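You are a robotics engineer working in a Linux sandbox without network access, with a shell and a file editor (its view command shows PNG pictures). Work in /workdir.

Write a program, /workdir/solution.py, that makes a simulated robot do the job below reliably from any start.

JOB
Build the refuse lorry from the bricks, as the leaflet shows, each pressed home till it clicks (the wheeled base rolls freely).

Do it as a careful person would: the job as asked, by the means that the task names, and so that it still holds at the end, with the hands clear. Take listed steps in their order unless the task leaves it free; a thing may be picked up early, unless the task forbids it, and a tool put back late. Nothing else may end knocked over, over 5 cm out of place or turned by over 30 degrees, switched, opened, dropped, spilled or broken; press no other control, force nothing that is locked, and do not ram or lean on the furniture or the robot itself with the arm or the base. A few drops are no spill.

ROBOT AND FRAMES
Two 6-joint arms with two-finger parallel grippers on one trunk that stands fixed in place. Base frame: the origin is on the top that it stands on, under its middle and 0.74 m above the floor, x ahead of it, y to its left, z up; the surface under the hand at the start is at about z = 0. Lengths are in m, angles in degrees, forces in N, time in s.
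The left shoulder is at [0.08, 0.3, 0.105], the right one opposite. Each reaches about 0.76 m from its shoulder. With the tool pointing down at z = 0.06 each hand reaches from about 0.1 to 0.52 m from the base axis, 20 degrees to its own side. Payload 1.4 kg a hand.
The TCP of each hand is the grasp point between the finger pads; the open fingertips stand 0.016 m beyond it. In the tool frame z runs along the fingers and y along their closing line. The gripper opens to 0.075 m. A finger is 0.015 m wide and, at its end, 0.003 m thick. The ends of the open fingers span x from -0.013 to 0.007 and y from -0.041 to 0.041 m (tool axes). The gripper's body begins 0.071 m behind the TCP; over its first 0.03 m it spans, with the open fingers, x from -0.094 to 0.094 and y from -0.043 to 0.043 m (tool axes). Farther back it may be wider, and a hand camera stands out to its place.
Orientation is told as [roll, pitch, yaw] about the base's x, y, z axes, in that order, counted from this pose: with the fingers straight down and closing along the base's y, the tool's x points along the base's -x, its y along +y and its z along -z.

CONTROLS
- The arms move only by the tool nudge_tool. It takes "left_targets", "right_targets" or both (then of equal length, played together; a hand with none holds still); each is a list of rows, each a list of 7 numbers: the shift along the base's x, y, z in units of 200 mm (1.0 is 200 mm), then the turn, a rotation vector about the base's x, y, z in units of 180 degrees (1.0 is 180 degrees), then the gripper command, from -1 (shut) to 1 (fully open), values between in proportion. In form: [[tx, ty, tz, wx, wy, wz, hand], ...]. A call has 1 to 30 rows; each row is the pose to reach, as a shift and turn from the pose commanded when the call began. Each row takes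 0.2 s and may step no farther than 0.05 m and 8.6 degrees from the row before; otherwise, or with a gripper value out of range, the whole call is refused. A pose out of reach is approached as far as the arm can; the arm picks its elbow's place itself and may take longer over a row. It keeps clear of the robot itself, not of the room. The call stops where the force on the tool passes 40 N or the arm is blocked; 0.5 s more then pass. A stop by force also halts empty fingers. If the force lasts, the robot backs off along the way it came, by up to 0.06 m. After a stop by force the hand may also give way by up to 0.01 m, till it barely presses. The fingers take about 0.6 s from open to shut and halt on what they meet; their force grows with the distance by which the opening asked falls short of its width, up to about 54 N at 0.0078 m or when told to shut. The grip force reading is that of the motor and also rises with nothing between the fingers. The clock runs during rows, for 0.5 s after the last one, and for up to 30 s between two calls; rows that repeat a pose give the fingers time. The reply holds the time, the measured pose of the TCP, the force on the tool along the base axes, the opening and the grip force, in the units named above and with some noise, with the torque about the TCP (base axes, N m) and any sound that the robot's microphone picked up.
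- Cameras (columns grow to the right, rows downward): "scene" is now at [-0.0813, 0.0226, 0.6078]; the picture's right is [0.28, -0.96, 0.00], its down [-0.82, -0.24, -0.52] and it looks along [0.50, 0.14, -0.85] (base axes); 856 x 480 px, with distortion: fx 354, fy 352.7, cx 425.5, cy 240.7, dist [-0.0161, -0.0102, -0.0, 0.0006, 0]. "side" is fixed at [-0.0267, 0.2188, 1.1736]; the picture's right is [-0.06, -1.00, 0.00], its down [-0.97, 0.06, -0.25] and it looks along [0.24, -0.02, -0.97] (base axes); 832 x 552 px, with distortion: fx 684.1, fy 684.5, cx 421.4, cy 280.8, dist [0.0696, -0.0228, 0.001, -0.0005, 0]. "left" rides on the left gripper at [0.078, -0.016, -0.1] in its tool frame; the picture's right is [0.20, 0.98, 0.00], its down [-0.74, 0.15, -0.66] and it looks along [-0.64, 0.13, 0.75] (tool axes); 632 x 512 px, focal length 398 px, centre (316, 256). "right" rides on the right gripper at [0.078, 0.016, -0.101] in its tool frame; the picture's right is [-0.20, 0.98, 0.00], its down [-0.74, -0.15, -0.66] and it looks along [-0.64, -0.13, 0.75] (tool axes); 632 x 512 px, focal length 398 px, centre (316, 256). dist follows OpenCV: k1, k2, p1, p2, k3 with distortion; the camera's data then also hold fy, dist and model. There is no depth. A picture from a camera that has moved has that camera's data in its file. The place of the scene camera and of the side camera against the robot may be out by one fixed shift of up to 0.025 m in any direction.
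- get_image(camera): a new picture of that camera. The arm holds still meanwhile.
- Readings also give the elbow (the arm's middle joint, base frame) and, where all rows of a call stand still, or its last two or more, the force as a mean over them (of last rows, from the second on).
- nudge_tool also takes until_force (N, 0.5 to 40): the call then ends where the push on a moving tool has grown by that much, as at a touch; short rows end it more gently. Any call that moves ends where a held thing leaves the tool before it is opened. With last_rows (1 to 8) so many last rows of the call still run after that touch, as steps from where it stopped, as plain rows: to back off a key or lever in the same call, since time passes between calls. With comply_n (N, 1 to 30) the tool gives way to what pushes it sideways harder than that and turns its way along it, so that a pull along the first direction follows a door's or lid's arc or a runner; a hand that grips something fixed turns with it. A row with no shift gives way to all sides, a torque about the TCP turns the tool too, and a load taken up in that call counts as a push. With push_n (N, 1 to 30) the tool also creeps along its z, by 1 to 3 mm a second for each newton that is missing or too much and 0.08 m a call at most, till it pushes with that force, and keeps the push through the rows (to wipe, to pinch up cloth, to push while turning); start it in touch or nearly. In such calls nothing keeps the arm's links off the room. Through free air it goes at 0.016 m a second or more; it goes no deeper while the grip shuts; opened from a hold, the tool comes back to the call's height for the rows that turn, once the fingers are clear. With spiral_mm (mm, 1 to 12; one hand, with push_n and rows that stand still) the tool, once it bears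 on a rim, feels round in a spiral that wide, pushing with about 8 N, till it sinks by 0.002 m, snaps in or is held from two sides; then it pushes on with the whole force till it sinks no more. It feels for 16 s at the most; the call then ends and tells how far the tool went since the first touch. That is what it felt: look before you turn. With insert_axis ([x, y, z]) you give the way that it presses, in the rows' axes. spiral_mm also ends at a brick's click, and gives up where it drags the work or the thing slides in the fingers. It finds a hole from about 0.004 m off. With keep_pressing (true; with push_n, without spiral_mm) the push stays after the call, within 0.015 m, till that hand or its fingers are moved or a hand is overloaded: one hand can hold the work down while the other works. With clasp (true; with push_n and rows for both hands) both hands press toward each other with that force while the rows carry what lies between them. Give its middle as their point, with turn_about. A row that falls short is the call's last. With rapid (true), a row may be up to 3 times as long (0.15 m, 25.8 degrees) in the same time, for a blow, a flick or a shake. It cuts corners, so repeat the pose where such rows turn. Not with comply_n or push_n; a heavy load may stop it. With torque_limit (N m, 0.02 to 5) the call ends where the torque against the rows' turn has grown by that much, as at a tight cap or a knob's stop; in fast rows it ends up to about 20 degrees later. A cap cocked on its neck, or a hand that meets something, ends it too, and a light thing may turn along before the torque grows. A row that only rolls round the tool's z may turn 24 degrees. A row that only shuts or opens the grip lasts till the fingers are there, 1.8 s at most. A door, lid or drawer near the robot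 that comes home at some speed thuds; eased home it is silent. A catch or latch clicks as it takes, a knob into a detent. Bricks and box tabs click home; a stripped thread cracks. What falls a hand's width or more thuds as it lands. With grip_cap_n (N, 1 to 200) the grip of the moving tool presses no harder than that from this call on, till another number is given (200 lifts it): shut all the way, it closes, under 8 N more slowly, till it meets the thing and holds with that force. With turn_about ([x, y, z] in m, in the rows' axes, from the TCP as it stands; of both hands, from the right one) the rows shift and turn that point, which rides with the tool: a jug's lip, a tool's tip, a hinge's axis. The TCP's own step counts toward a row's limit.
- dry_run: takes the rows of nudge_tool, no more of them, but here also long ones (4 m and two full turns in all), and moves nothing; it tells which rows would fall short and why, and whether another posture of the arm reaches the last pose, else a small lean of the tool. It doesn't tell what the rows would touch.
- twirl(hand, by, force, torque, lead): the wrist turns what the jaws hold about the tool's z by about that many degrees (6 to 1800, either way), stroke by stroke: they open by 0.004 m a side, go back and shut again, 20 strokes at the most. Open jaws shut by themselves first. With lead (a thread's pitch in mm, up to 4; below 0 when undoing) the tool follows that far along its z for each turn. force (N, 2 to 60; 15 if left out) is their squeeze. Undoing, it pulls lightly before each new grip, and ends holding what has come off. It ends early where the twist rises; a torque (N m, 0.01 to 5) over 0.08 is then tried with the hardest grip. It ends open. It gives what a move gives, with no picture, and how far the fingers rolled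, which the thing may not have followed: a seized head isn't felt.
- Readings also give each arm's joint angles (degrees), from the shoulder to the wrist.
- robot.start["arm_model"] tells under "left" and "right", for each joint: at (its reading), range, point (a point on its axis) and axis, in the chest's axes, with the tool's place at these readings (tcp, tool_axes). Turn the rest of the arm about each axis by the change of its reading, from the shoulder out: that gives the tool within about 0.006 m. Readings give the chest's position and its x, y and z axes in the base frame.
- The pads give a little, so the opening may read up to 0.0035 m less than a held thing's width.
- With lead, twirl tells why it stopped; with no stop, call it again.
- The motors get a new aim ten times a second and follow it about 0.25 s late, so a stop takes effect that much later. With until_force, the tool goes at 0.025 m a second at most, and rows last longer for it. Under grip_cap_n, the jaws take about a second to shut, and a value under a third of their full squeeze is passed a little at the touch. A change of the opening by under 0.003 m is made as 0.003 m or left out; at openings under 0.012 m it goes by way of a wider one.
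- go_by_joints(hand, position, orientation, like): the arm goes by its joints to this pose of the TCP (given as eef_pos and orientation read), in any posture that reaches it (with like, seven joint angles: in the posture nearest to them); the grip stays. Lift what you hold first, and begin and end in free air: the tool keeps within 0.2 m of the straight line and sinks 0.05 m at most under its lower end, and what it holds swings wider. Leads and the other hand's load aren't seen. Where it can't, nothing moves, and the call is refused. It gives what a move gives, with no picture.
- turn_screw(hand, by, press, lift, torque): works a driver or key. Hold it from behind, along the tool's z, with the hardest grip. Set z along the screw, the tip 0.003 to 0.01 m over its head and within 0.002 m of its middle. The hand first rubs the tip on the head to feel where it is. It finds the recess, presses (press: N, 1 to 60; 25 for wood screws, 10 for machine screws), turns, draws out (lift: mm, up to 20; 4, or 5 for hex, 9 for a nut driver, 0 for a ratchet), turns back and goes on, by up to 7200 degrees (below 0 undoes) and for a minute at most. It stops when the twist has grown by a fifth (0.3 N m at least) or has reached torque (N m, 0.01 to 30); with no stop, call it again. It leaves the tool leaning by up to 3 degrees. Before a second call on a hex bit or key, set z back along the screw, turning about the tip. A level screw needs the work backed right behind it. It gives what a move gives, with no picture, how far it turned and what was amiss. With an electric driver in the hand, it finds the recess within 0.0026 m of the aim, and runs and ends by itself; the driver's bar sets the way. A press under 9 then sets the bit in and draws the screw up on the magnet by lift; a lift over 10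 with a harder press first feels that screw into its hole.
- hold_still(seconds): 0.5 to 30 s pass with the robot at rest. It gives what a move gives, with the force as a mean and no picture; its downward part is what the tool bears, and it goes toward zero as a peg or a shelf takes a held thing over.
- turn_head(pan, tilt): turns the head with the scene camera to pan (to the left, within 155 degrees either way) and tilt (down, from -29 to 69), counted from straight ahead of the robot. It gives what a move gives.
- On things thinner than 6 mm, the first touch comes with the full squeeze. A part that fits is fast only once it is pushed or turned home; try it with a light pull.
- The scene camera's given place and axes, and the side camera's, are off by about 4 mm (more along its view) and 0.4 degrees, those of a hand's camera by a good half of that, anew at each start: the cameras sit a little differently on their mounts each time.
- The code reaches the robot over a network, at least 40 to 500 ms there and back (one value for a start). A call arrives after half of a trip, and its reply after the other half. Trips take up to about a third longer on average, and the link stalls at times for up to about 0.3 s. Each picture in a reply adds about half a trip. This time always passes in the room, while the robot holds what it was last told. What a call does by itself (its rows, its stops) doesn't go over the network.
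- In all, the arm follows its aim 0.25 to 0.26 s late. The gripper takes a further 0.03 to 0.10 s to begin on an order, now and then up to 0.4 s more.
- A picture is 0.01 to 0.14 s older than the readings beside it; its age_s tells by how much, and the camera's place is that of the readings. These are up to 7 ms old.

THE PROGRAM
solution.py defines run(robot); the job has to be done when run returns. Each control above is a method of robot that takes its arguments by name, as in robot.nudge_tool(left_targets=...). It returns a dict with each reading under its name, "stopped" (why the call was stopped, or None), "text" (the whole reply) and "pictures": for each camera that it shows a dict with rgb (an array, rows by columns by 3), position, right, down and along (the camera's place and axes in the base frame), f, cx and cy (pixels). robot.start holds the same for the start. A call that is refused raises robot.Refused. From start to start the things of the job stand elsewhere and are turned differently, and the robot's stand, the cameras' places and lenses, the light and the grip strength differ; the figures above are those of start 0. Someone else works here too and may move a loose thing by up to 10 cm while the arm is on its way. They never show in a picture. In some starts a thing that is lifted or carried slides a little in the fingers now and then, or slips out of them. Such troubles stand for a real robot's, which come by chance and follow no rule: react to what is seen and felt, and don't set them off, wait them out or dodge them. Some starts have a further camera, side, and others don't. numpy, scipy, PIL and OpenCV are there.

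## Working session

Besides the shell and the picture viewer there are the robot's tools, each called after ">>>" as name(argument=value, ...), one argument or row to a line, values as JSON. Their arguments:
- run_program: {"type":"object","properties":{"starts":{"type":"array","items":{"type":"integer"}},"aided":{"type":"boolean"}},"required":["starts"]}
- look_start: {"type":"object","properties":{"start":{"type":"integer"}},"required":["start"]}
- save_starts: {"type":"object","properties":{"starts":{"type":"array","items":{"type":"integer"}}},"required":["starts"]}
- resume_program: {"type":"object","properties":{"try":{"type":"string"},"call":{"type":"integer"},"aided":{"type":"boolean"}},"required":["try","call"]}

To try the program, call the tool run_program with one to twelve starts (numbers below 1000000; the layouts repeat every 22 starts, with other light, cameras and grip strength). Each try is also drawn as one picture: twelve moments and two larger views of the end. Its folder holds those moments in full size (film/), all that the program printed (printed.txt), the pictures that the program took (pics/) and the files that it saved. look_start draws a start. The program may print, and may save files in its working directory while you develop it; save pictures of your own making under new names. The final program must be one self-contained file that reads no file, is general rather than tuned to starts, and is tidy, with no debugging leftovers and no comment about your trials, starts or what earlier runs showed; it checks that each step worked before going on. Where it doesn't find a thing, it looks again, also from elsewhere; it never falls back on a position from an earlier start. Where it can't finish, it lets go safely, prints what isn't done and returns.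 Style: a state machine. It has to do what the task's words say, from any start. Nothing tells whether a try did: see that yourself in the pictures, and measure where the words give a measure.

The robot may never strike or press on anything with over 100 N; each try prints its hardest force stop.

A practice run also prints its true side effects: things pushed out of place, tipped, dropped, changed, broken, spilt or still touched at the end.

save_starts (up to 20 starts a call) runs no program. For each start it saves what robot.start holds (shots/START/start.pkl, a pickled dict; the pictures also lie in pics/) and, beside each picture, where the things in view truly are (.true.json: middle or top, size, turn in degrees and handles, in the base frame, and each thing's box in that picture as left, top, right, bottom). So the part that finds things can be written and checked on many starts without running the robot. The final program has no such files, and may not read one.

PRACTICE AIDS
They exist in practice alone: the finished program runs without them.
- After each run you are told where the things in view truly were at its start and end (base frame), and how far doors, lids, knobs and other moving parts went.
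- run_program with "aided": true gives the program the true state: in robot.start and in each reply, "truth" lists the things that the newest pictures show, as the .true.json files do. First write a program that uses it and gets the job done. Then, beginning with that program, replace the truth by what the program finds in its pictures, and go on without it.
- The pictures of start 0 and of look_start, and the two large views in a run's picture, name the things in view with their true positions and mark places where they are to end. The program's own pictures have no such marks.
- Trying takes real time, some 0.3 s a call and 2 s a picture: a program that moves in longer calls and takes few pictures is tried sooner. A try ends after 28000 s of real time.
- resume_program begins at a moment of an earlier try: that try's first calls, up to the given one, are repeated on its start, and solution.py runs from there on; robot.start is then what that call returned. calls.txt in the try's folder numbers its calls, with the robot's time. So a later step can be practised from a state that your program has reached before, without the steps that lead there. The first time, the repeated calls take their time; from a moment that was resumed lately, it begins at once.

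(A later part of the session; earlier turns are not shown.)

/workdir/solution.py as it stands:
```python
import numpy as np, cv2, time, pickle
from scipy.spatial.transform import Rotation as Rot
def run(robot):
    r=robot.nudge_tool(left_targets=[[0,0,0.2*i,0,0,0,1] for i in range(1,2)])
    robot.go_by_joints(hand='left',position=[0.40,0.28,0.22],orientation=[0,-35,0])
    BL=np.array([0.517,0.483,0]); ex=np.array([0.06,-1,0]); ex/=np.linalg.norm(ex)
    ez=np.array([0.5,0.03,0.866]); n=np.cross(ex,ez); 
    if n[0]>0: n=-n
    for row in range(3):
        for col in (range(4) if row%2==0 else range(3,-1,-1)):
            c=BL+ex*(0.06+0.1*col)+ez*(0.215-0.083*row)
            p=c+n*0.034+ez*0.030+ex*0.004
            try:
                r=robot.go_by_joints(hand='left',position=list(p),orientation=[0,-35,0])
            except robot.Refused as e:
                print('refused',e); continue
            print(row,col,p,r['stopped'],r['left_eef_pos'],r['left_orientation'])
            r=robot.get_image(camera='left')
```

View /workdir/dev/t.png

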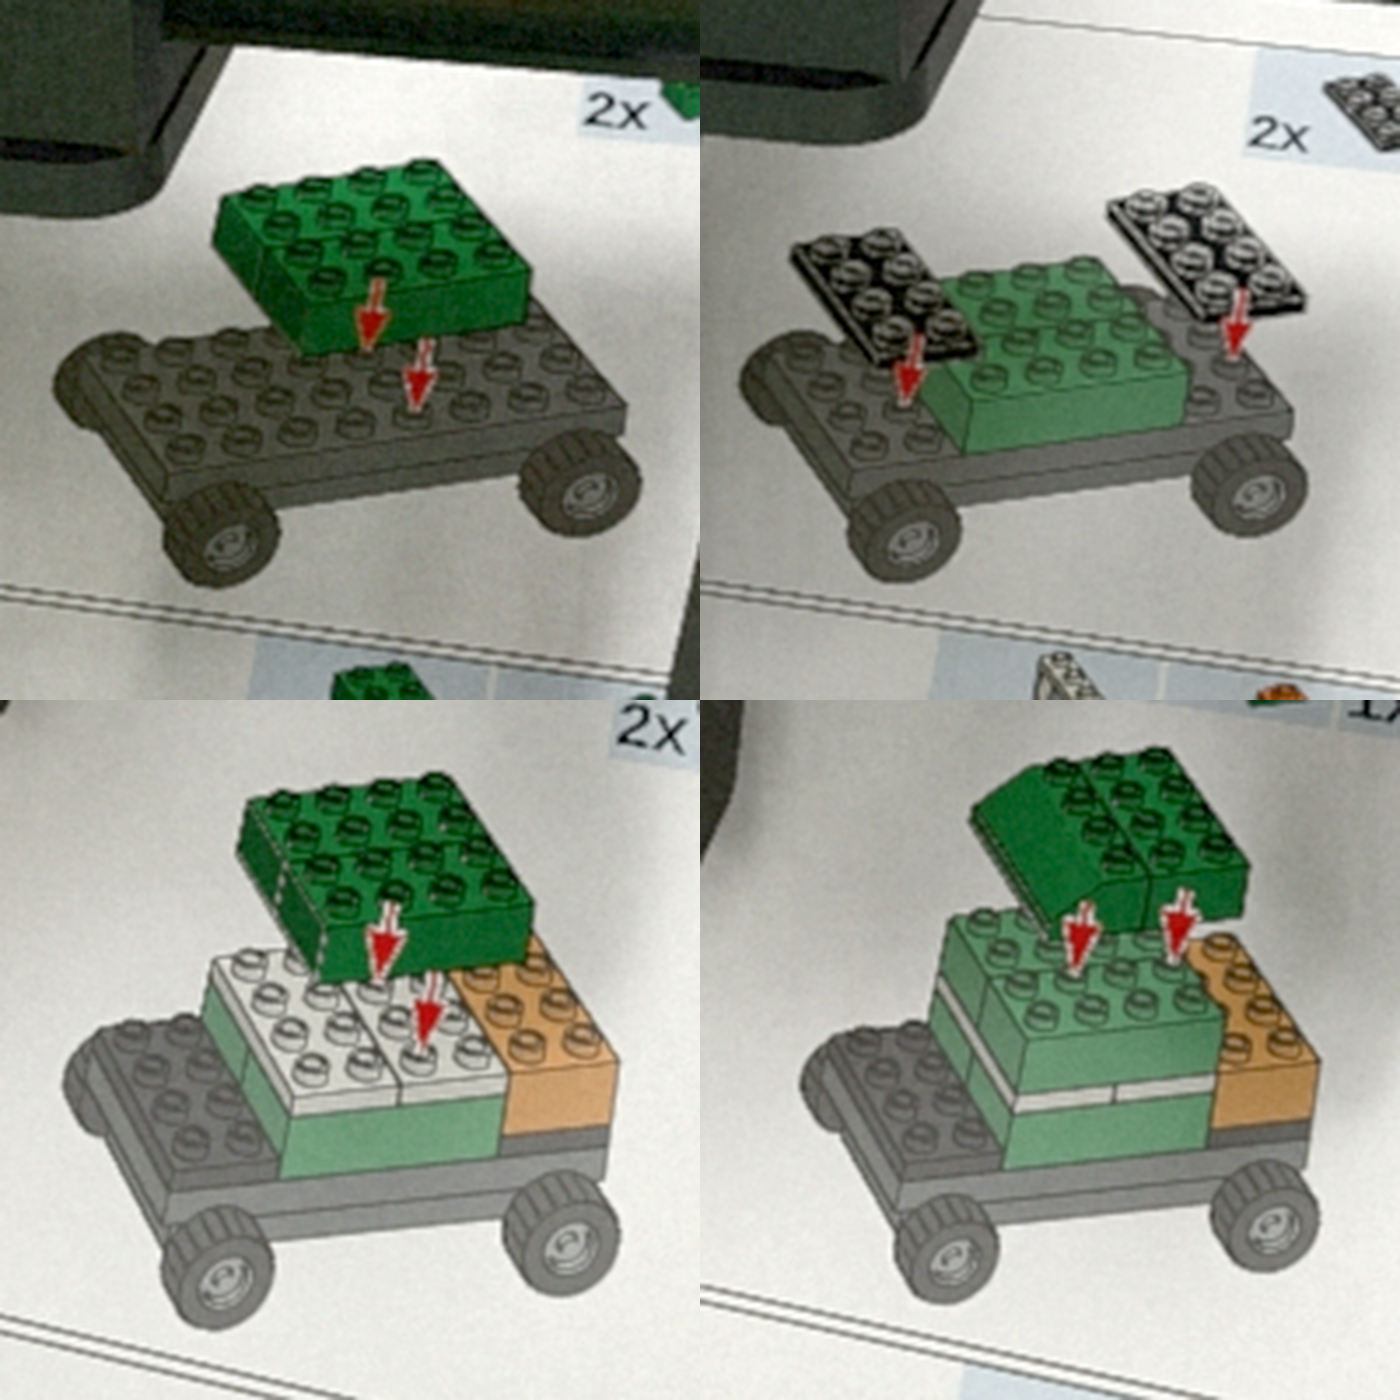

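View /workdir/dev/t2.png

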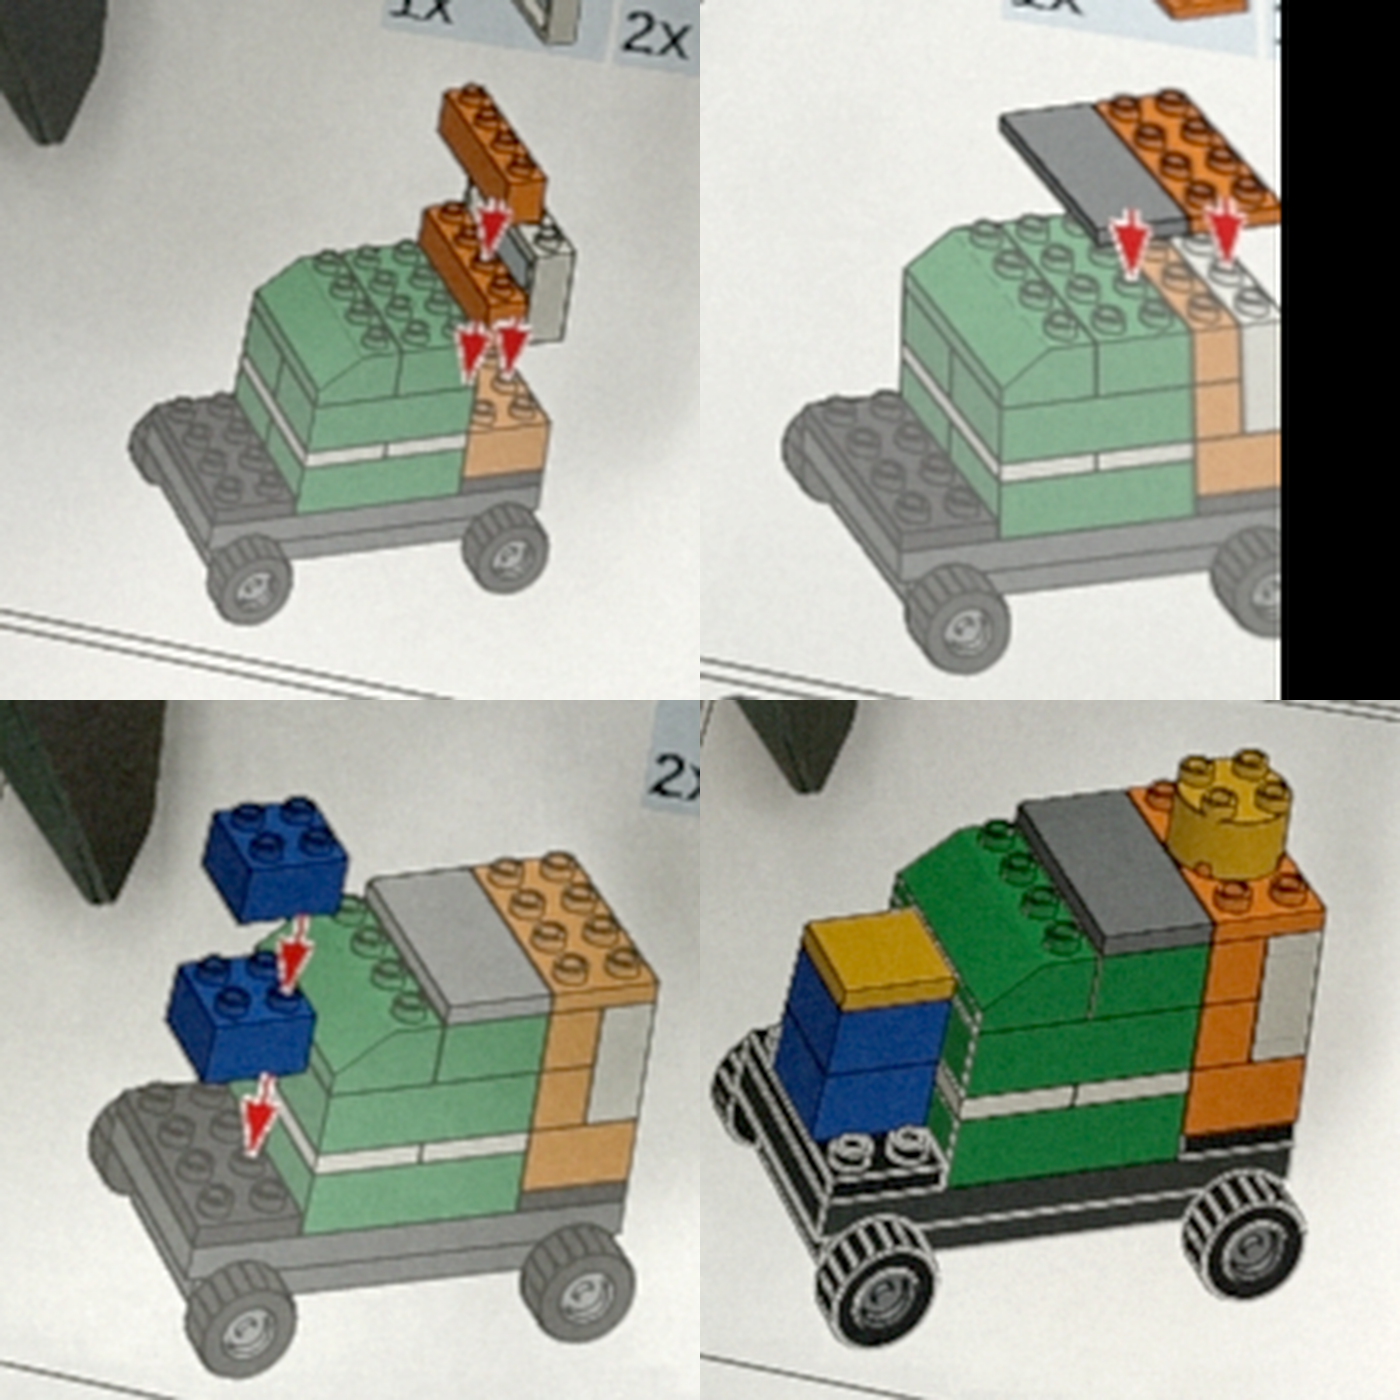

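```bash
cd /workdir
cd dev; python3 - <<'E'
import pickle,numpy as np,json,glob
from scipy.spatial.transform import Rotation as Rot
np.set_printoptions(precision=4,suppress=True)
for s in (0,1,12):
  d=pickle.load(open(f'../shots/{s}/start.pkl','rb'))
  for side in ('left','right'):
    m=d['arm_model'][side]
    P=np.array(m['point']);A=np.array(m['axis']);at=np.radians(m['at'])
    tgt=np.radians([0,0,0,90,90,90,0])
    tcp=np.array(m['tcp']);T=np.array(m['tool_axes']).T
    for i in range(7):
        if i==2: continue
        R=Rot.from_rotvec(A[i]/np.linalg.norm(A[i])*(tgt[i]-at[i])).as_matrix()
        P[i+1:]=(P[i+1:]-P[i])@R.T+P[i];A[i+1:]=A[i+1:]@R.T;tcp=R@(tcp-P[i])+P[i];T=R@T
    if s==0 or side=='left': print(side,P[[0,1,3,4,5,6]].ravel(),tcp,T.ravel(), A.ravel() if s==0 else '', d['chest position'])
R=[]
for s in range(22):
    th={}
    for f in glob.glob(f'../shots/{s}/pics/*.true.json'):
        for t in json.load(open(f))['things']:
            th[(t['name'],tuple(t['centre']))]=t
    C=np.array([t['centre'][:2] for t in th.values()])
    r=np.minimum(np.hypot(C[:,0]-0.06,C[:,1]-0.3),np.hypot(C[:,0]-0.06,C[:,1]+0.3))
    print(s,np.sort(r).round(2))
E
```

```text
left [ 0.06    0.3    -0.0409  0.08    0.3     0.      0.08    0.3     0.264
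  0.325   0.3     0.3241  0.3644  0.2999  0.2501  0.325   0.3     0.2148] [0.281  0.2999 0.0838] [-1.      0.      0.0001 -0.      1.     -0.     -0.0001  0.     -1.    ] [ 0.      0.     -1.      0.      1.      0.      0.      0.      0.
  0.      1.     -0.      0.      1.      0.      1.     -0.      0.0001
 -0.0001  0.      1.    ] [0.0, -0.0, 0.1049]
right [ 0.06   -0.3    -0.0409  0.08   -0.3    -0.      0.08   -0.3     0.264
  0.325  -0.3     0.324   0.3645 -0.3     0.25    0.325  -0.3001  0.2147] [ 0.281  -0.3001  0.0838] [-1.      0.0001 -0.0001  0.0001  1.     -0.      0.0001 -0.0001 -1.    ] [ 0.      0.      1.      0.0001  1.      0.      0.      0.      0.
  0.0001  1.     -0.      0.0001  1.     -0.     -1.      0.0001  0.0002
 -0.0001 -0.     -1.    ] [0.0, -0.0, 0.1049]
left [ 0.06    0.3    -0.0409  0.08    0.2999  0.      0.08    0.3     0.264
  0.325   0.3     0.324   0.3645  0.3     0.25    0.325   0.3     0.2147] [0.2809 0.3    0.0837] [-1.      0.     -0.0001 -0.      1.      0.0001  0.0001  0.0001 -1.    ]  [0.0001, 0.0001, 0.1049]
left [ 0.06    0.3    -0.0409  0.08    0.3     0.      0.08    0.3     0.264
  0.3249  0.3     0.3241  0.3645  0.3     0.2501  0.325   0.3     0.2147] [0.281  0.3    0.0837] [-1.      0.0001  0.0001  0.0001  1.     -0.0001 -0.     -0.     -1.    ]  [-0.0002, 0.0001, 0.105]
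0 [0.13 0.15 0.21 0.22 0.31 0.34 0.35 0.36 0.36 0.4  0.42 0.45 0.46 0.5
 0.51 0.6 ]
1 [0.14 0.22 0.23 0.26 0.27 0.31 0.35 0.36 0.4  0.42 0.46 0.47 0.49 0.51
 0.59 0.7 ]
2 [0.21 0.26 0.26 0.29 0.31 0.31 0.34 0.36 0.38 0.39 0.4  0.46 0.46 0.53
 0.58 0.6 ]
3 [0.12 0.14 0.16 0.19 0.21 0.21 0.24 0.26 0.29 0.31 0.34 0.38 0.38 0.42
 0.51 0.51]
4 [0.17 0.24 0.27 0.27 0.28 0.31 0.33 0.35 0.38 0.39 0.4  0.41 0.41 0.43
 0.47 0.59]
5 [0.16 0.2  0.21 0.21 0.22 0.25 0.3  0.36 0.38 0.43 0.44 0.45 0.46 0.46
 0.57 0.58]
6 [0.11 0.14 0.18 0.2  0.2  0.23 0.26 0.27 0.27 0.29 0.3  0.32 0.35 0.35
 0.37 0.45]
7 [0.14 0.21 0.26 0.28 0.31 0.35 0.41 0.41 0.41 0.41 0.44 0.48 0.5  0.55
 0.56 0.58]
8 [0.14 0.14 0.14 0.16 0.22 0.22 0.23 0.26 0.28 0.28 0.3  0.35 0.38 0.43
 0.43 0.56]
9 [0.17 0.17 0.25 0.27 0.28 0.28 0.34 0.38 0.39 0.39 0.4  0.41 0.44 0.45
 0.46 0.49]
10 [0.1  0.19 0.2  0.21 0.21 0.25 0.26 0.27 0.28 0.3  0.31 0.32 0.35 0.38
 0.4  0.42]
11 [0.14 0.16 0.16 0.25 0.3  0.35 0.37 0.37 0.39 0.43 0.43 0.43 0.44 0.5
 0.59 0.61]
12 [0.17 0.17 0.2  0.22 0.24 0.24 0.3  0.3  0.31 0.32 0.34 0.35 0.38 0.42
 0.42 0.47]
13 [0.15 0.18 0.21 0.22 0.27 0.27 0.28 0.29 0.32 0.33 0.36 0.38 0.39 0.46
 0.52 0.62]
14 [0.09 0.25 0.29 0.29 0.31 0.31 0.38 0.39 0.4  0.4  0.4  0.49 0.5  0.5
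 0.54 0.6 ]
15 [0.12 0.16 0.17 0.19 0.21 0.24 0.28 0.29 0.29 0.32 0.37 0.41 0.41 0.43
 0.46 0.56]
16 [0.11 0.2  0.22 0.25 0.28 0.29 0.3  0.31 0.33 0.41 0.41 0.42 0.43 0.45
 0.48 0.66]
17 [0.12 0.15 0.18 0.22 0.25 0.25 0.3  0.31 0.33 0.33 0.33 0.42 0.44 0.45
 0.5  0.62]
18 [0.12 0.14 0.17 0.2  0.25 0.25 0.27 0.28 0.3  0.31 0.36 0.38 0.4  0.41
 0.45 0.46]
19 [0.09 0.12 0.17 0.19 0.19 0.19 0.23 0.28 0.29 0.32 0.33 0.37 0.37 0.38
 0.43 0.48]
20 [0.11 0.18 0.22 0.3  0.3  0.33 0.33 0.34 0.37 0.37 0.4  0.4  0.45 0.46
 0.5  0.58]
21 [0.2  0.23 0.23 0.24 0.25 0.35 0.36 0.4  0.4  0.41 0.47 0.5  0.5  0.52
 0.54 0.66]
```

```bash
cd /workdir; mkdir -p dev/src; cat > dev/src/kin0.py <<'E'
import numpy as np, cv2, time, pickle
from scipy.spatial.transform import Rotation
D=np.pi/180
DOWN=np.diag([-1.,1.,-1.])
def rx(a): c,s=np.cos(a),np.sin(a); return np.array([[1,0,0],[0,c,-s],[0,s,c]])
def ry(a): c,s=np.cos(a),np.sin(a); return np.array([[c,0,s],[0,1,0],[-s,0,c]])
def rz(a): c,s=np.cos(a),np.sin(a); return np.array([[c,-s,0],[s,c,0],[0,0,1]])
def pose(R=np.eye(3),p=(0,0,0)):
    T=np.eye(4);T[:3,:3]=R;T[:3,3]=p;return T
def rotvec(R): return Rotation.from_matrix(R).as_rotvec()
def inv(T): return pose(T[:3,:3].T,-T[:3,:3].T@T[:3,3])
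def from_rpy(o): return rz(o[2]*D)@ry(o[1]*D)@rx(o[0]*D)@DOWN
def to_rpy(R): return Rotation.from_matrix(R@DOWN).as_euler('xyz',degrees=True)
# joints: azimuth, shoulder, elbow, wrist pitch, wrist roll, twist (zero: upper arm upright, forearm level, tool down)
def fk(q,y0):
    R=rz(q[0]); p=np.array([0.06,y0,0.105])+R@[0.02,0,0]
    R=R@ry(q[1]); p=p+R@[0,0,0.264]
    R=R@ry(q[2]); p=p+R@[0.245,0,0.06]
    R=R@ry(q[3]); p=p+R@[0,0,-0.074]
    R=R@rx(q[4])@rz(q[5]); p=p+R@[-0.044,0,-0.1663]
    return pose(R@DOWN,p)
def ik(T,y0):
    R=T[:3,:3]@DOWN
    w=T[:3,3]-R@[-0.044,0,-0.1663]-[0.06,y0,0.105]
    a=np.arctan2(w[1],w[0]); M=rz(-a)@R
    pitch=np.arctan2(M[0,2],M[2,2]); roll=-np.arcsin(M[1,2]); tw=np.arctan2(M[1,0],M[1,1])
    x=np.hypot(w[0],w[1])-0.02+0.074*np.sin(pitch); z=w[2]+0.074*np.cos(pitch)
    L1,L2=0.264,np.hypot(0.245,0.06); d=np.hypot(x,z)
    if d>L1+L2: return None
    sh=np.arctan2(x,z)-np.arccos((L1*L1+d*d-L2*L2)/(2*L1*d))
    el=np.arccos((d*d-L1*L1-L2*L2)/(2*L1*L2))-np.arctan2(0.245,0.06)
    return np.array([a,sh,el,pitch-sh-el,roll,tw])
class Arm:
    def __init__(s,robot,side):
        s.robot=robot;s.side=side;s.y0=0.3 if side=='left' else -0.3;s.grip=1.;s.r=robot.start;s.cmd=s.read();s.log=[]
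    def read(s): return pose(from_rpy(s.r[s.side+'_orientation']),s.r[s.side+'_eef_pos'])
    def jump(s,T):
        s.r=s.robot.go_by_joints(hand=s.side,position=[float(v) for v in T[:3,3]],orientation=[float(v) for v in to_rpy(T[:3,:3])]);s.cmd=T;return s.r
    def rows(s,Ts,**kw):
        rows=[[float(v) for v in np.r_[(T[:3,3]-s.cmd[:3,3])/0.2,rotvec(T[:3,:3]@s.cmd[:3,:3].T)/np.pi,s.grip]] for T in Ts]
        s.r=s.robot.nudge_tool(**{s.side+'_targets':rows},**kw);s.cmd=Ts[-1];return s.r
    def goq(s,q,n=None):
        q0=ik(s.cmd,s.y0)
        if n is None: n=int(np.abs(q-q0).sum()/(6*D))+1
        return s.rows([fk(q0+(q-q0)*(i+1)/n,s.y0) for i in range(n)])
    def shot(s,tag,camera=None):
        camera=camera or s.side
        r=s.robot.get_image(camera=camera); p=r['pictures'][camera]
        s.log.append(dict(tag=tag,cmd=s.cmd.copy(),r={k:v for k,v in s.r.items() if k!='pictures'},pic={k:v for k,v in p.items() if k!='rgb'},truth=r.get('truth')))
        return p
    def note(s,tag):
        s.log.append(dict(tag=tag,cmd=s.cmd.copy(),r={k:v for k,v in s.r.items() if k!='pictures'}))
E
cat dev/src/kin0.py > solution.py; cat >> solution.py <<'E'
def run(robot):
    a=Arm(robot,'left')
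    b=robot.start['truth'][0]; c=np.array(b['centre']); yaw=b['yaw']*D
    az=np.arctan2(c[1]-0.3,c[0]-0.06)
    print(ik(a.read(),0.3)/D, a.r['left_joint angles'])
    T=pose(rz(az)@DOWN,[c[0]+0.02,c[1],0.10]); a.jump(T); q0=ik(T,0.3); print(q0/D,a.r['left_joint angles'])
    a.shot('first')
    for j in range(6):
        for k in list(range(1,7))+list(range(5,-7,-1))+list(range(-5,1)):
            q=q0.copy();q[j]+=k*0.5*D
            a.goq(q); a.shot(('sweep',j,k))
    a.r=robot.hold_still(seconds=5); a.shot('hold')
    pickle.dump(a.log,open('log.pkl','wb'))
E
```

```text
(no output)
```

>>> run_program(
  starts=[0],
  aided=true,
)

```text
start 0: the program ran to its end; ended at 144 s after 292 calls; force stops 0; side effects: none; picture: runs/005_start0/film.png
truly, at the start (base frame, m): dark grey wheeled base middle [0.351, 0.19, 0.018], turned 114.0 degrees; green two-by-four brick middle [0.255, 0.603, 0.012], turned -91.0 degrees; green two-by-four brick middle [0.35, 0.018, 0.012], turned -77.0 degrees; black two-by-four building plate middle [0.113, -0.093, 0.005], turned 135.0 degrees; black two-by-four building plate middle [0.42, -0.242, 0.005], turned 108.0 degrees; orange two-by-four brick middle [0.206, 0.135, 0.012], turned 98.0 degrees; white two-by-four building plate middle [0.195, 0.364, 0.005], turned -78.0 degrees; white two-by-four building plate middle [0.387, 0.694, 0.005], turned 111.0 degrees; green two-by-four brick middle [0.462, 0.745, 0.012], turned 119.0 degrees; green two-by-four brick middle [0.476, 0.385, 0.012], turned 104.0 degrees; green two-by-four sloped brick middle [0.48, 0.112, 0.012], turned -131.0 degrees; green two-by-four brick middle [0.07, 0.169, 0.012], turned 23.0 degrees; orange one-by-four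 brick middle [0.496, 0.55, 0.012], turned 103.0 degrees; orange one-by-four brick middle [0.127, 0.642, 0.012], turned -109.0 degrees; white one-by-four window frame middle [0.322, 0.515, 0.021], turned -163.0 degrees; grey two-by-four building tile middle [0.493, 0.196, 0.003], turned 122.0 degrees
truly, at the end (base frame, m): dark grey wheeled base middle [0.351, 0.19, 0.018], turned 114.0 degrees; green two-by-four brick middle [0.255, 0.603, 0.012], turned -91.0 degrees; green two-by-four brick middle [0.35, 0.018, 0.012], turned -77.0 degrees; black two-by-four building plate middle [0.113, -0.093, 0.005], turned 135.0 degrees; black two-by-four building plate middle [0.42, -0.242, 0.005], turned 108.0 degrees; orange two-by-four brick middle [0.206, 0.135, 0.012], turned 98.0 degrees; white two-by-four building plate middle [0.195, 0.364, 0.005], turned -78.0 degrees; white two-by-four building plate middle [0.387, 0.694, 0.005], turned 111.0 degrees; green two-by-four brick middle [0.462, 0.745, 0.012], turned 119.0 degrees; green two-by-four brick middle [0.476, 0.385, 0.012], turned 104.0 degrees; green two-by-four sloped brick middle [0.48, 0.112, 0.012], turned -131.0 degrees; green two-by-four brick middle [0.07, 0.169, 0.012], turned 23.0 degrees; orange one-by-four brick middle [0.496, 0.55, 0.012], turned 103.0 degrees; orange one-by-four brick middle [0.127, 0.642, 0.012], turned -109.0 degrees; white one-by-four window frame middle [0.322, 0.515, 0.021], turned -163.0 degrees; grey two-by-four building tile middle [0.493, 0.196, 0.003], turned 122.0 degrees
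[ -0.56677053  25.34042679 -14.79260594  -9.8559126   -0.60931363
   0.76675666] [0.6, 25.3, 0.0, 75.3, 80.1, 89.4, 0.8]
[-19.62312467  22.67381434  -7.02813586 -15.64567848  -0.
  -1.08381202] [20.1, 24.1, 0.0, 82.5, 75.0, 89.5, -0.3]
```

```bash
cd /workdir; ls runs/005_start0; cd dev; python3 - <<'E'
import sys; sys.path.insert(0,'src')
from kin0 import *
np.set_printoptions(precision=2,suppress=True,linewidth=200)
L=pickle.load(open('../runs/005_start0/log.pkl','rb'))
q0=ik(L[0]['cmd'],0.3)
def rd(e): return pose(from_rpy(e['r']['left_orientation']),e['r']['left_eef_pos'])
for j in range(6):
    E=[e for e in L if e['tag'][0]=='sweep' and e['tag'][1]==j]
    Q=np.array([ik(rd(e),0.3)-q0 for e in E])/D
    print('j',j,'cmd',np.array([e['tag'][2]*0.5 for e in E]));print('    got',Q[:,j]); print('   others range',np.ptp(Q,axis=0))
for e in L[-2:]: print((ik(rd(e),0.3)-q0)/D, e['r']['t'])
# camera in tool frame
for e in L[::30]:
    p=e['pic'];C=pose(np.c_[p['right'],p['down'],p['along']],p['position']);M=inv(rd(e))@C;print(M[:3,3]*1000,M[:3,:3].ravel()*100,p['age_s'])
E
```

```text
calls.txt
film
film.png
log.pkl
pics
printed.txt
solution.py
j 0 cmd [ 0.5  1.   1.5  2.   2.5  3.   2.5  2.   1.5  1.   0.5  0.  -0.5 -1.  -1.5 -2.  -2.5 -3.  -2.5 -2.  -1.5 -1.  -0.5  0. ]
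    got [ 0.27  0.66  1.17  1.65  2.14  2.78  2.61  2.38  1.99  1.44  0.91  0.53  0.03 -0.5  -0.89 -1.45 -1.97 -2.49 -2.41 -2.22 -1.74 -1.22 -0.84 -0.51]
   others range [5.27 0.19 0.34 0.27 0.01 0.39]
j 1 cmd [ 0.5  1.   1.5  2.   2.5  3.   2.5  2.   1.5  1.   0.5  0.  -0.5 -1.  -1.5 -2.  -2.5 -3.  -2.5 -2.  -1.5 -1.  -0.5  0. ]
    got [ 1.12  1.1   1.16  1.17  1.48  1.82  1.8   1.82  1.7   1.79  1.76  1.55  1.09  0.43 -0.26 -0.63 -1.11 -1.33 -1.43 -1.35 -1.38 -1.31 -1.31 -0.84]
   others range [0.32 3.25 0.25 0.39 0.17 0.15]
j 2 cmd [ 0.5  1.   1.5  2.   2.5  3.   2.5  2.   1.5  1.   0.5  0.  -0.5 -1.  -1.5 -2.  -2.5 -3.  -2.5 -2.  -1.5 -1.  -0.5  0. ]
    got [-0.05  0.13  0.9   1.65  1.65  2.29  2.36  2.31  2.23  1.6   1.1   0.45  0.33 -0.16 -0.8  -1.03 -1.7  -2.06 -2.05 -2.02 -1.98 -1.08 -1.1  -0.64]
   others range [0.14 0.26 4.41 0.34 0.15 0.17]
j 3 cmd [ 0.5  1.   1.5  2.   2.5  3.   2.5  2.   1.5  1.   0.5  0.  -0.5 -1.  -1.5 -2.  -2.5 -3.  -2.5 -2.  -1.5 -1.  -0.5  0. ]
    got [ 0.31  0.71  1.29  1.3   1.93  2.14  2.31  2.21  2.11  1.39  1.24  0.7  -0.11 -0.39 -0.79 -1.64 -1.97 -2.43 -2.41 -2.17 -1.9  -1.48 -1.25 -0.67]
   others range [0.12 0.16 0.54 4.74 0.1  0.15]
j 4 cmd [ 0.5  1.   1.5  2.   2.5  3.   2.5  2.   1.5  1.   0.5  0.  -0.5 -1.  -1.5 -2.  -2.5 -3.  -2.5 -2.  -1.5 -1.  -0.5  0. ]
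    got [-0.22  0.18  0.88  1.58  1.78  2.49  2.59  2.39  2.39  1.69  1.29  0.59  0.49 -0.21 -0.71 -1.11 -1.71 -2.21 -2.21 -2.11 -1.91 -1.51 -1.11 -0.81]
   others range [0.17 0.18 0.16 0.4  4.8  0.13]
j 5 cmd [ 0.5  1.   1.5  2.   2.5  3.   2.5  2.   1.5  1.   0.5  0.  -0.5 -1.  -1.5 -2.  -2.5 -3.  -2.5 -2.  -1.5 -1.  -0.5  0. ]
    got [ 0.22  0.65  0.71  1.28  1.88  2.25  2.32  2.23  2.25  1.68  1.09  0.44 -0.05 -0.51 -1.12 -1.23 -1.81 -2.31 -2.32 -2.31 -2.28 -1.91 -1.26 -0.93]
   others range [0.3  0.1  0.17 0.11 0.31 4.64]
[ 0.04 -0.45  0.05 -0.19 -0.32 -0.93] 138.6
[ 0.05 -0.35 -0.05 -0.09 -0.32 -0.84] 144.3
[  78.31  -15.71 -100.62] [ 20.26 -73.53 -64.67  97.93  15.27  13.32   0.08 -66.03  75.11] 0.022
[  78.76  -15.71 -100.7 ] [ 20.27 -73.94 -64.21  97.93  15.36  13.22   0.09 -65.55  75.52] 0.019
[  78.57  -15.63 -100.26] [ 20.38 -73.83 -64.3   97.9   15.43  13.31   0.08 -65.66  75.42] 0.045
[  78.35  -15.35 -100.43] [ 20.31 -73.87 -64.26  97.92  15.38  13.27   0.07 -65.62  75.47] 0.038
[  78.49  -15.56 -100.66] [ 20.43 -73.92 -64.17  97.89  15.3   13.54  -0.19 -65.58  75.5 ] 0.037
```

View /workdir/runs/005_start0/pics/002_left.png

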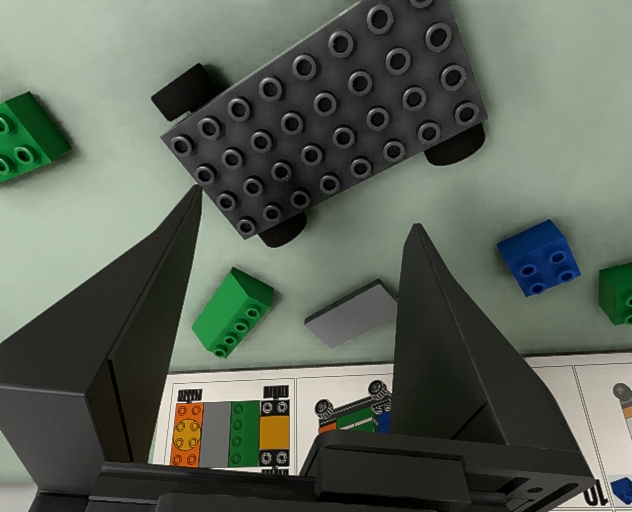

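```bash
cd /workdir; python3 - <<'E'
import cv2,numpy as np
im=cv2.imread('runs/005_start0/pics/002_left.png')[0:360,140:600]
im=(255*(im/255.)**0.7).astype(np.uint8)
cv2.imwrite('dev/t.png',cv2.resize(im,None,fx=3,fy=3,interpolation=cv2.INTER_CUBIC))
E
```

```text
(no output)
```

View /workdir/dev/t.png

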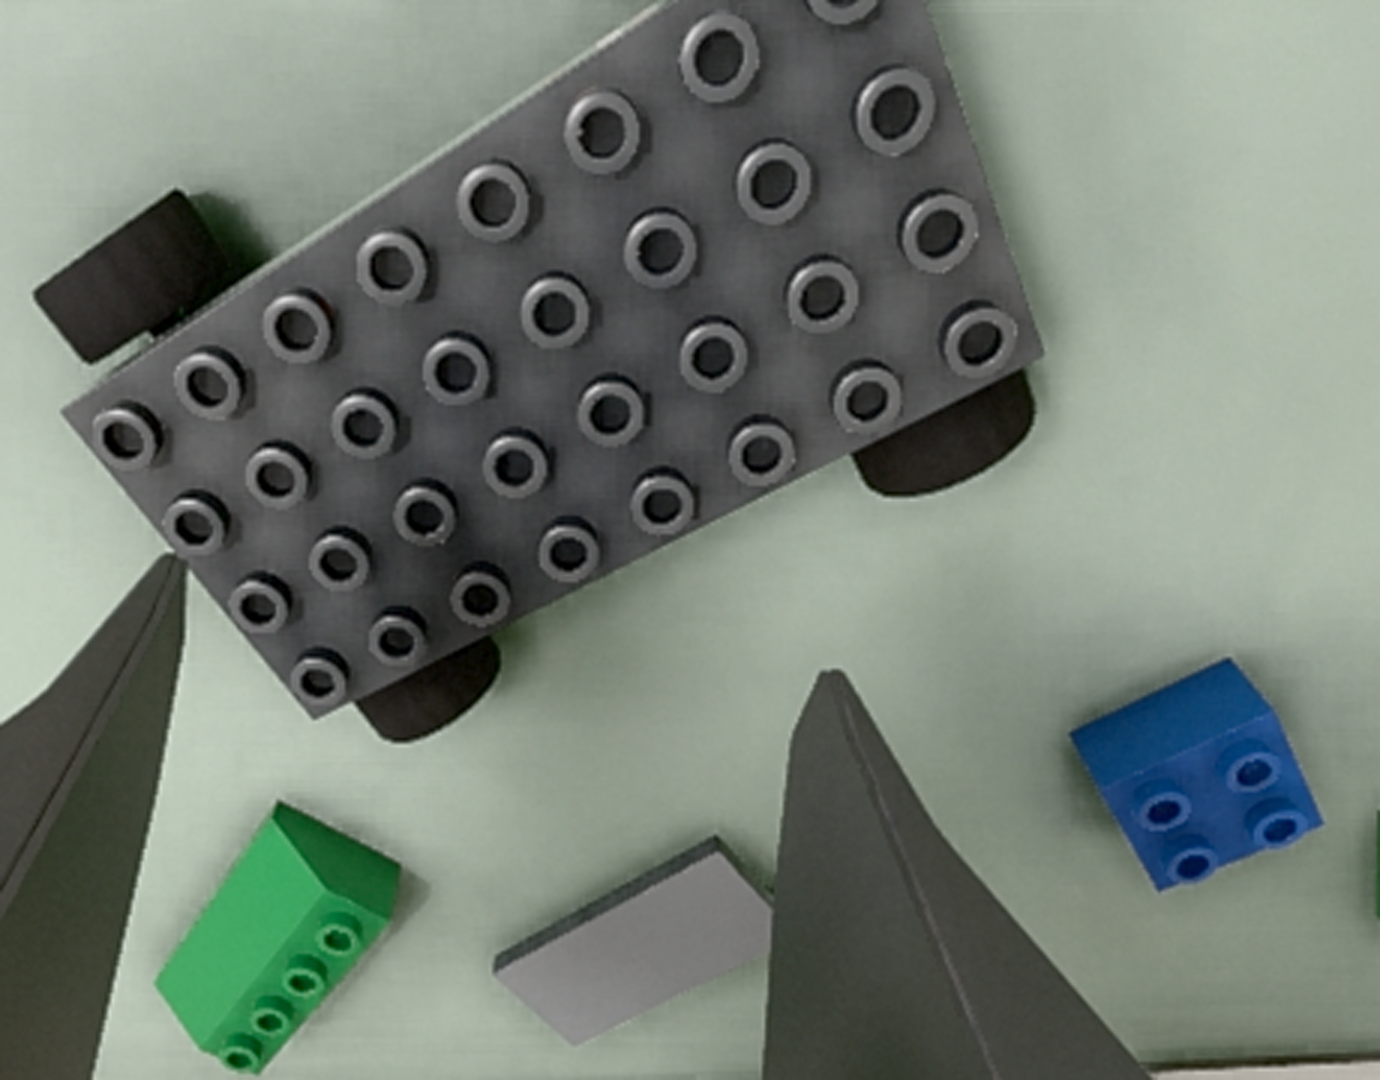

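```bash
cd /workdir; cat > dev/src/vis0.py <<'E'
import numpy as np, cv2
from scipy.spatial import ConvexHull
from scipy.spatial.transform import Rotation
from kin0 import pose,inv,rx,ry,rz,D,rotvec
MM=0.001
PITCH=16*MM; BRICK=19.2*MM; PLATE=6.4*MM; STUD=4.2*MM; R_OUT=4.7*MM; R_IN=3.0*MM; GAP=0.1*MM; DECK=31.6*MM
def apply(T,p): return p@T[:3,:3].T+T[:3,3]
def exp6(x): return pose(Rotation.from_rotvec(x[3:]).as_matrix(),x[:3])
def planes(v):
    return np.unique(ConvexHull(v).equations.round(7),axis=0)
class Shape:
    def __init__(s):
        s.p=np.zeros((0,3));s.t=np.zeros((0,3));s.b=np.zeros((0,3));s.solids=[];s.studs=np.zeros((0,3));s.tag=np.zeros(0,int)
    def add(s,p,t,b=None,tag=0):
        s.p=np.r_[s.p,p];s.t=np.r_[s.t,np.broadcast_to(t,p.shape)];s.b=np.r_[s.b,np.zeros_like(p) if b is None else b];s.tag=np.r_[s.tag,np.full(len(p),tag)]
    def line(s,a,b,step=1.5*MM,tag=0):
        a,b=np.array(a),np.array(b);L=np.linalg.norm(b-a);n=max(1,int(L/step))
        s.add(a+np.outer((np.arange(n)+.5)/n,b-a),(b-a)/L,tag=tag)
    def ring(s,c,r,n,bright=0,tag=0):
        a=(np.arange(n)+.5)*2*np.pi/n;o=np.c_[np.cos(a),np.sin(a),0*a]
        s.add(c+r*o,np.c_[-o[:,1],o[:,0],0*a],o*bright,tag)
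    def prism(s,prof,y):
        A=np.array([[x,-y,z] for x,z in prof]);B=A*[1,-1,1]
        for i in range(len(A)):
            s.line(A[i],B[i]);s.line(A[i-1],A[i]);s.line(B[i-1],B[i])
        s.solids.append(np.r_[A,B])
    def stud(s,x,y,z):
        c=np.array([x,y,z+STUD]);s.ring(c,R_IN,12,1,1);s.ring(c,R_OUT,12,-1,2);s.studs=np.r_[s.studs,[c]]
def brick(nx,ny,h,studs=True,z0=0):
    s=Shape();x=nx*PITCH/2-GAP;s.prism([(-x,z0),(x,z0),(x,h),(-x,h)],ny*PITCH/2-GAP)
    if studs:
        for i in range(nx):
            for j in range(ny): s.stud((i-(nx-1)/2)*PITCH,(j-(ny-1)/2)*PITCH,h)
    return s
class View:
    def __init__(s,pic):
        rgb=pic['rgb'];s.f=pic['f'];s.c=np.array([pic['cx']-.5,pic['cy']-.5])
        if 'dist' in pic:
            K=np.array([[s.f,0,s.c[0]],[0,pic['fy'],s.c[1]],[0,0,1]]);K2=K.copy();K2[1,1]=s.f
            rgb=cv2.undistort(rgb,K,np.array(pic['dist'],float),None,K2)
        s.rgb=rgb;s.h,s.w=rgb.shape[:2]
        U,_,V=np.linalg.svd(np.c_[pic['right'],pic['down'],pic['along']]);s.T=pose(U@V,pic['position'])
        s.log=np.log(cv2.GaussianBlur(rgb.astype(np.float32),(0,0),0.7)+14)
    def project(s,p): return p[...,:2]/p[...,2:]*s.f+s.c
def hidden(p,eye,solids,shrink=0.15*MM):
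    d=eye-p;out=np.zeros(len(p),bool)
    for v in solids:
        e=planes(v);num=-(p@e[:,:3].T+e[:,3]+shrink);den=d@e[:,:3].T
        t=num/np.where(np.abs(den)<1e-12,1e-12,den)
        out|=np.where(den<0,t,0).max(1)<np.where(den>=0,t,1).min(1)
    return out
def match(view,C,p,t,b,L):
    P=apply(C,p);uv=view.project(P)
    tt=view.project(P+t@C[:3,:3].T*1e-4)-uv;tt/=np.linalg.norm(tt,axis=1,keepdims=True)+1e-12
    n=np.c_[-tt[:,1],tt[:,0]]
    sg=np.sign(((view.project(P+b@C[:3,:3].T*1e-4)-uv)*n).sum(1))
    s=np.arange(-L-1,L+1.01,0.5)
    xy=(uv[:,None]+s[None,:,None]*n[:,None]).astype(np.float32)
    prof=cv2.remap(view.log,xy[...,0],xy[...,1],cv2.INTER_LINEAR,borderMode=cv2.BORDER_REPLICATE)
    g=prof[:,2:]-prof[:,:-2];s=s[1:-1]
    G=np.where(sg[:,None]!=0,np.maximum(g.sum(2)*sg[:,None]/3**.5,0),np.linalg.norm(g,axis=2))
    pk=(G[:,1:-1]>=G[:,:-2])&(G[:,1:-1]>G[:,2:])
    sc=pk*np.sqrt(G[:,1:-1])*np.exp(-.5*(s[1:-1]/(0.7*L))**2)
    i=sc.argmax(1)+1;k=np.arange(len(p));a,m,c=G[k,i-1],G[k,i],G[k,i+1]
    off=s[i]+0.25*(a-c)/np.minimum(a-2*m+c,-1e-6)
    w=(sc.max(1)>0)*m**2/(m**2+0.06**2)
    return P,uv,n,np.where(w>0,off,0),w
def fit(view,shape,C,Ls=(8,6,4,3,2,2,2),mask=None):
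    for L in Ls:
        eye=inv(C)[:3,3];uv=view.project(apply(C,shape.p))
        ok=~hidden(shape.p,eye,shape.solids)&(uv>3).all(1)&(uv<[view.w-4,view.h-4]).all(1)
        if mask is not None: ok[ok]=~mask[uv[ok,1].astype(int),uv[ok,0].astype(int)]
        p=shape.p[ok];P,uv,n,off,w=match(view,C,p,shape.t[ok],shape.b[ok],L)
        g=np.c_[n,-(n*P[:,:2]).sum(1)/P[:,2]]*view.f/P[:,2:];g=g@C[:3,:3]
        J=np.c_[g,np.cross(p,g)];x=np.zeros(6)
        for _ in range(4):
            r=off-J@x;ww=w/(1+(r/(0.25*L))**2);H=J.T@(J*ww[:,None]);x=np.linalg.solve(H+np.eye(6)*1e-3,J.T@(ww*off))
        C=C@exp6(x)
    return C,dict(uv=uv,n=n,r=off-J@x,w=w,tag=shape.tag[ok],H=H,p=p,t=shape.t[ok],b=shape.b[ok])
def draw(view,info,s=3,box=None):
    im=cv2.resize((255*(view.rgb[:,:,::-1]/255.)**0.7).astype(np.uint8),None,fx=s,fy=s,interpolation=cv2.INTER_CUBIC)
    for (u,v),w,r in zip(info['uv'],info['w'],info['r']):
        cv2.circle(im,(int((u+.5)*s),int((v+.5)*s)),1,(0,255,255) if w>.4 and abs(r)<1 else (0,0,255),-1)
    return im
E
cd dev; cat > /tmp/t.py <<'E'
import sys; sys.path[:0]=['/workdir/dev/src','/workdir/dev']
from kin0 import *; from vis0 import *; import util,glob,time
np.set_printoptions(precision=2,suppress=True,linewidth=200)
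L=pickle.load(open('../runs/005_start0/log.pkl','rb'))
fs=sorted(glob.glob('../runs/005_start0/pics/*_left.png'))[1:]
v=View(util.cam(fs[0]))
base=brick(8,4,0,z0=-6.4*MM)
img=np.array([[127,437],[319,681],[980,340],[720,57]])/3+[140,0]
obj=np.array([[56,-24,4.2],[56,24,4.2],[-56,24,4.2],[-40,-24,4.2]])*MM
K=np.array([[v.f,0,v.c[0]],[0,v.f,v.c[1]],[0,0,1]])
for sgn in (1,-1):
    ok,rv,tv=cv2.solvePnP(obj*[sgn,1,1],img,K,None,flags=cv2.SOLVEPNP_IPPE)
    C=pose(cv2.Rodrigues(rv)[0],tv.ravel())
    if (v.T@C)[2,2]>0: break
t=time.time();C,info=fit(v,base,C);print(time.time()-t)
W=v.T@C;print(W[:3,3]*1000,Rotation.from_matrix(W[:3,:3]).as_euler('xyz',degrees=True))
cv2.imwrite('t.png',draw(v,info)[:800,400:1600])
for tag in (1,2):
    m=(info['tag']==tag)&(info['w']>.6);P=apply(C,info['p'][m])
    sg=((v.project(P+info['b'][m]@C[:3,:3].T*1e-3)-v.project(P))*info['n'][m]).sum(1)
    print(tag,np.median(info['r'][m]/sg),m.sum())
out=[]
for f,e in zip(fs,L):
    v=View(util.cam(f));C,info=fit(v,base,inv(v.T)@W,Ls=(6,4,3,2,2));W=v.T@C;out.append((e['tag'],v.T,C))
    if e['tag'][0]=='sweep' and len(out)%3==0: print(e['tag'],W[:3,3]*1000,Rotation.from_matrix(W[:3,:3]).as_euler('xyz',degrees=True),np.median(np.abs(info['r'][info['w']>.5])).round(2))
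pickle.dump(out,open('sweep.pkl','wb'))
E
python3 /tmp/t.py
```

```text
0.014403820037841797
[359.21 188.57  29.87] [  4.01   0.65 -67.94]
1 -0.25694549866245586 372
2 -0.006118351994933409 371
('sweep', 0, 2) [358.91 188.78  29.47] [  4.03   0.68 -67.96] 0.42
('sweep', 0, 5) [358.8  189.29  28.57] [  4.24   0.7  -67.93] 0.43
('sweep', 0, 4) [357.85 187.5   28.69] [  4.32   0.65 -68.32] 0.42
('sweep', 0, 1) [358.1  186.94  29.14] [  4.15   0.66 -68.28] 0.41
('sweep', 0, -2) [358.46 186.27  29.84] [  3.95   0.64 -68.3 ] 0.43
('sweep', 0, -5) [358.46 185.64  30.44] [  4.     0.49 -68.26] 0.41
('sweep', 0, -4) [359.12 187.6   30.26] [  4.01   0.46 -67.95] 0.42
('sweep', 0, -1) [358.98 188.31  29.76] [  4.02   0.61 -67.89] 0.43
('sweep', 1, 2) [358.35 188.61  29.37] [  3.88   0.76 -67.92] 0.43
('sweep', 1, 5) [358.33 188.37  28.95] [  3.88   0.72 -67.94] 0.43
('sweep', 1, 4) [357.94 188.42  29.22] [  3.91   0.78 -67.96] 0.43
('sweep', 1, 1) [358.27 188.38  29.76] [  3.97   0.67 -67.97] 0.44
('sweep', 1, -2) [359.07 188.81  29.78] [  4.1    0.68 -67.87] 0.42
('sweep', 1, -5) [360.09 189.03  30.32] [  4.11   0.7  -67.76] 0.43
('sweep', 1, -4) [360.03 188.76  29.87] [  4.04   0.74 -67.77] 0.41
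('sweep', 1, -1) [360.34 188.79  29.44] [  4.04   0.72 -67.74] 0.43
('sweep', 2, 2) [359.43 188.61  29.14] [  3.94   0.76 -67.81] 0.44
('sweep', 2, 5) [358.38 188.24  29.37] [  3.79   0.76 -67.99] 0.42
('sweep', 2, 4) [358.51 188.17  29.44] [  3.9    0.78 -67.98] 0.44
('sweep', 2, 1) [358.89 188.4   29.19] [  3.98   0.75 -67.87] 0.43
('sweep', 2, -2) [359.55 188.34  29.25] [  3.96   0.72 -67.83] 0.42
('sweep', 2, -5) [360.46 188.64  29.48] [  4.04   0.72 -67.72] 0.41
('sweep', 2, -4) [360.71 188.86  29.39] [  4.05   0.7  -67.67] 0.41
('sweep', 2, -1) [359.94 188.77  29.36] [  3.99   0.78 -67.74] 0.39
('sweep', 3, 2) [358.9  188.55  29.36] [  3.87   0.84 -67.86] 0.42
('sweep', 3, 5) [358.44 188.67  29.26] [  3.86   0.84 -67.99] 0.43
('sweep', 3, 4) [359.19 188.66  29.35] [  3.91   0.83 -67.95] 0.42
('sweep', 3, 1) [359.39 188.29  29.12] [  3.96   0.77 -67.94] 0.42
('sweep', 3, -2) [360.42 188.12  29.38] [  4.14   0.63 -67.81] 0.41
('sweep', 3, -5) [360.09 187.99  29.14] [  4.1    0.62 -67.7 ] 0.41
('sweep', 3, -4) [359.11 187.67  29.45] [  4.01   0.71 -67.79] 0.4
('sweep', 3, -1) [359.14 188.04  29.54] [  3.86   0.79 -67.83] 0.42
('sweep', 4, 2) [359.02 188.7   29.29] [  4.     0.83 -67.82] 0.41
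('sweep', 4, 5) [359.64 188.6   29.43] [  4.03   0.84 -67.83] 0.41
('sweep', 4, 4) [358.97 188.07  29.31] [  3.92   0.71 -67.85] 0.43
('sweep', 4, 1) [359.29 187.61  29.17] [  3.92   0.64 -67.85] 0.42
('sweep', 4, -2) [358.52 187.5   29.55] [  3.79   0.73 -67.9 ] 0.42
('sweep', 4, -5) [358.54 187.73  29.16] [  3.88   0.62 -67.88] 0.44
('sweep', 4, -4) [359.28 188.02  29.32] [  4.01   0.68 -67.82] 0.43
('sweep', 4, -1) [359.23 188.56  29.53] [  3.98   0.79 -67.82] 0.44
('sweep', 5, 2) [358.96 187.48  29.44] [  4.     0.76 -67.94] 0.43
('sweep', 5, 5) [358.79 188.08  29.4 ] [  3.89   0.8  -67.83] 0.43
('sweep', 5, 4) [358.94 188.55  29.35] [  3.88   0.76 -67.83] 0.41
('sweep', 5, 1) [358.89 188.49  29.34] [  3.84   0.78 -67.91] 0.41
('sweep', 5, -2) [358.91 188.22  29.34] [  3.93   0.73 -67.89] 0.43
('sweep', 5, -5) [358.75 188.38  29.49] [  3.9    0.81 -67.88] 0.42
('sweep', 5, -4) [358.86 188.18  29.16] [  4.1    0.63 -67.9 ] 0.41
('sweep', 5, -1) [358.57 188.05  29.47] [  3.93   0.77 -67.86] 0.41
```

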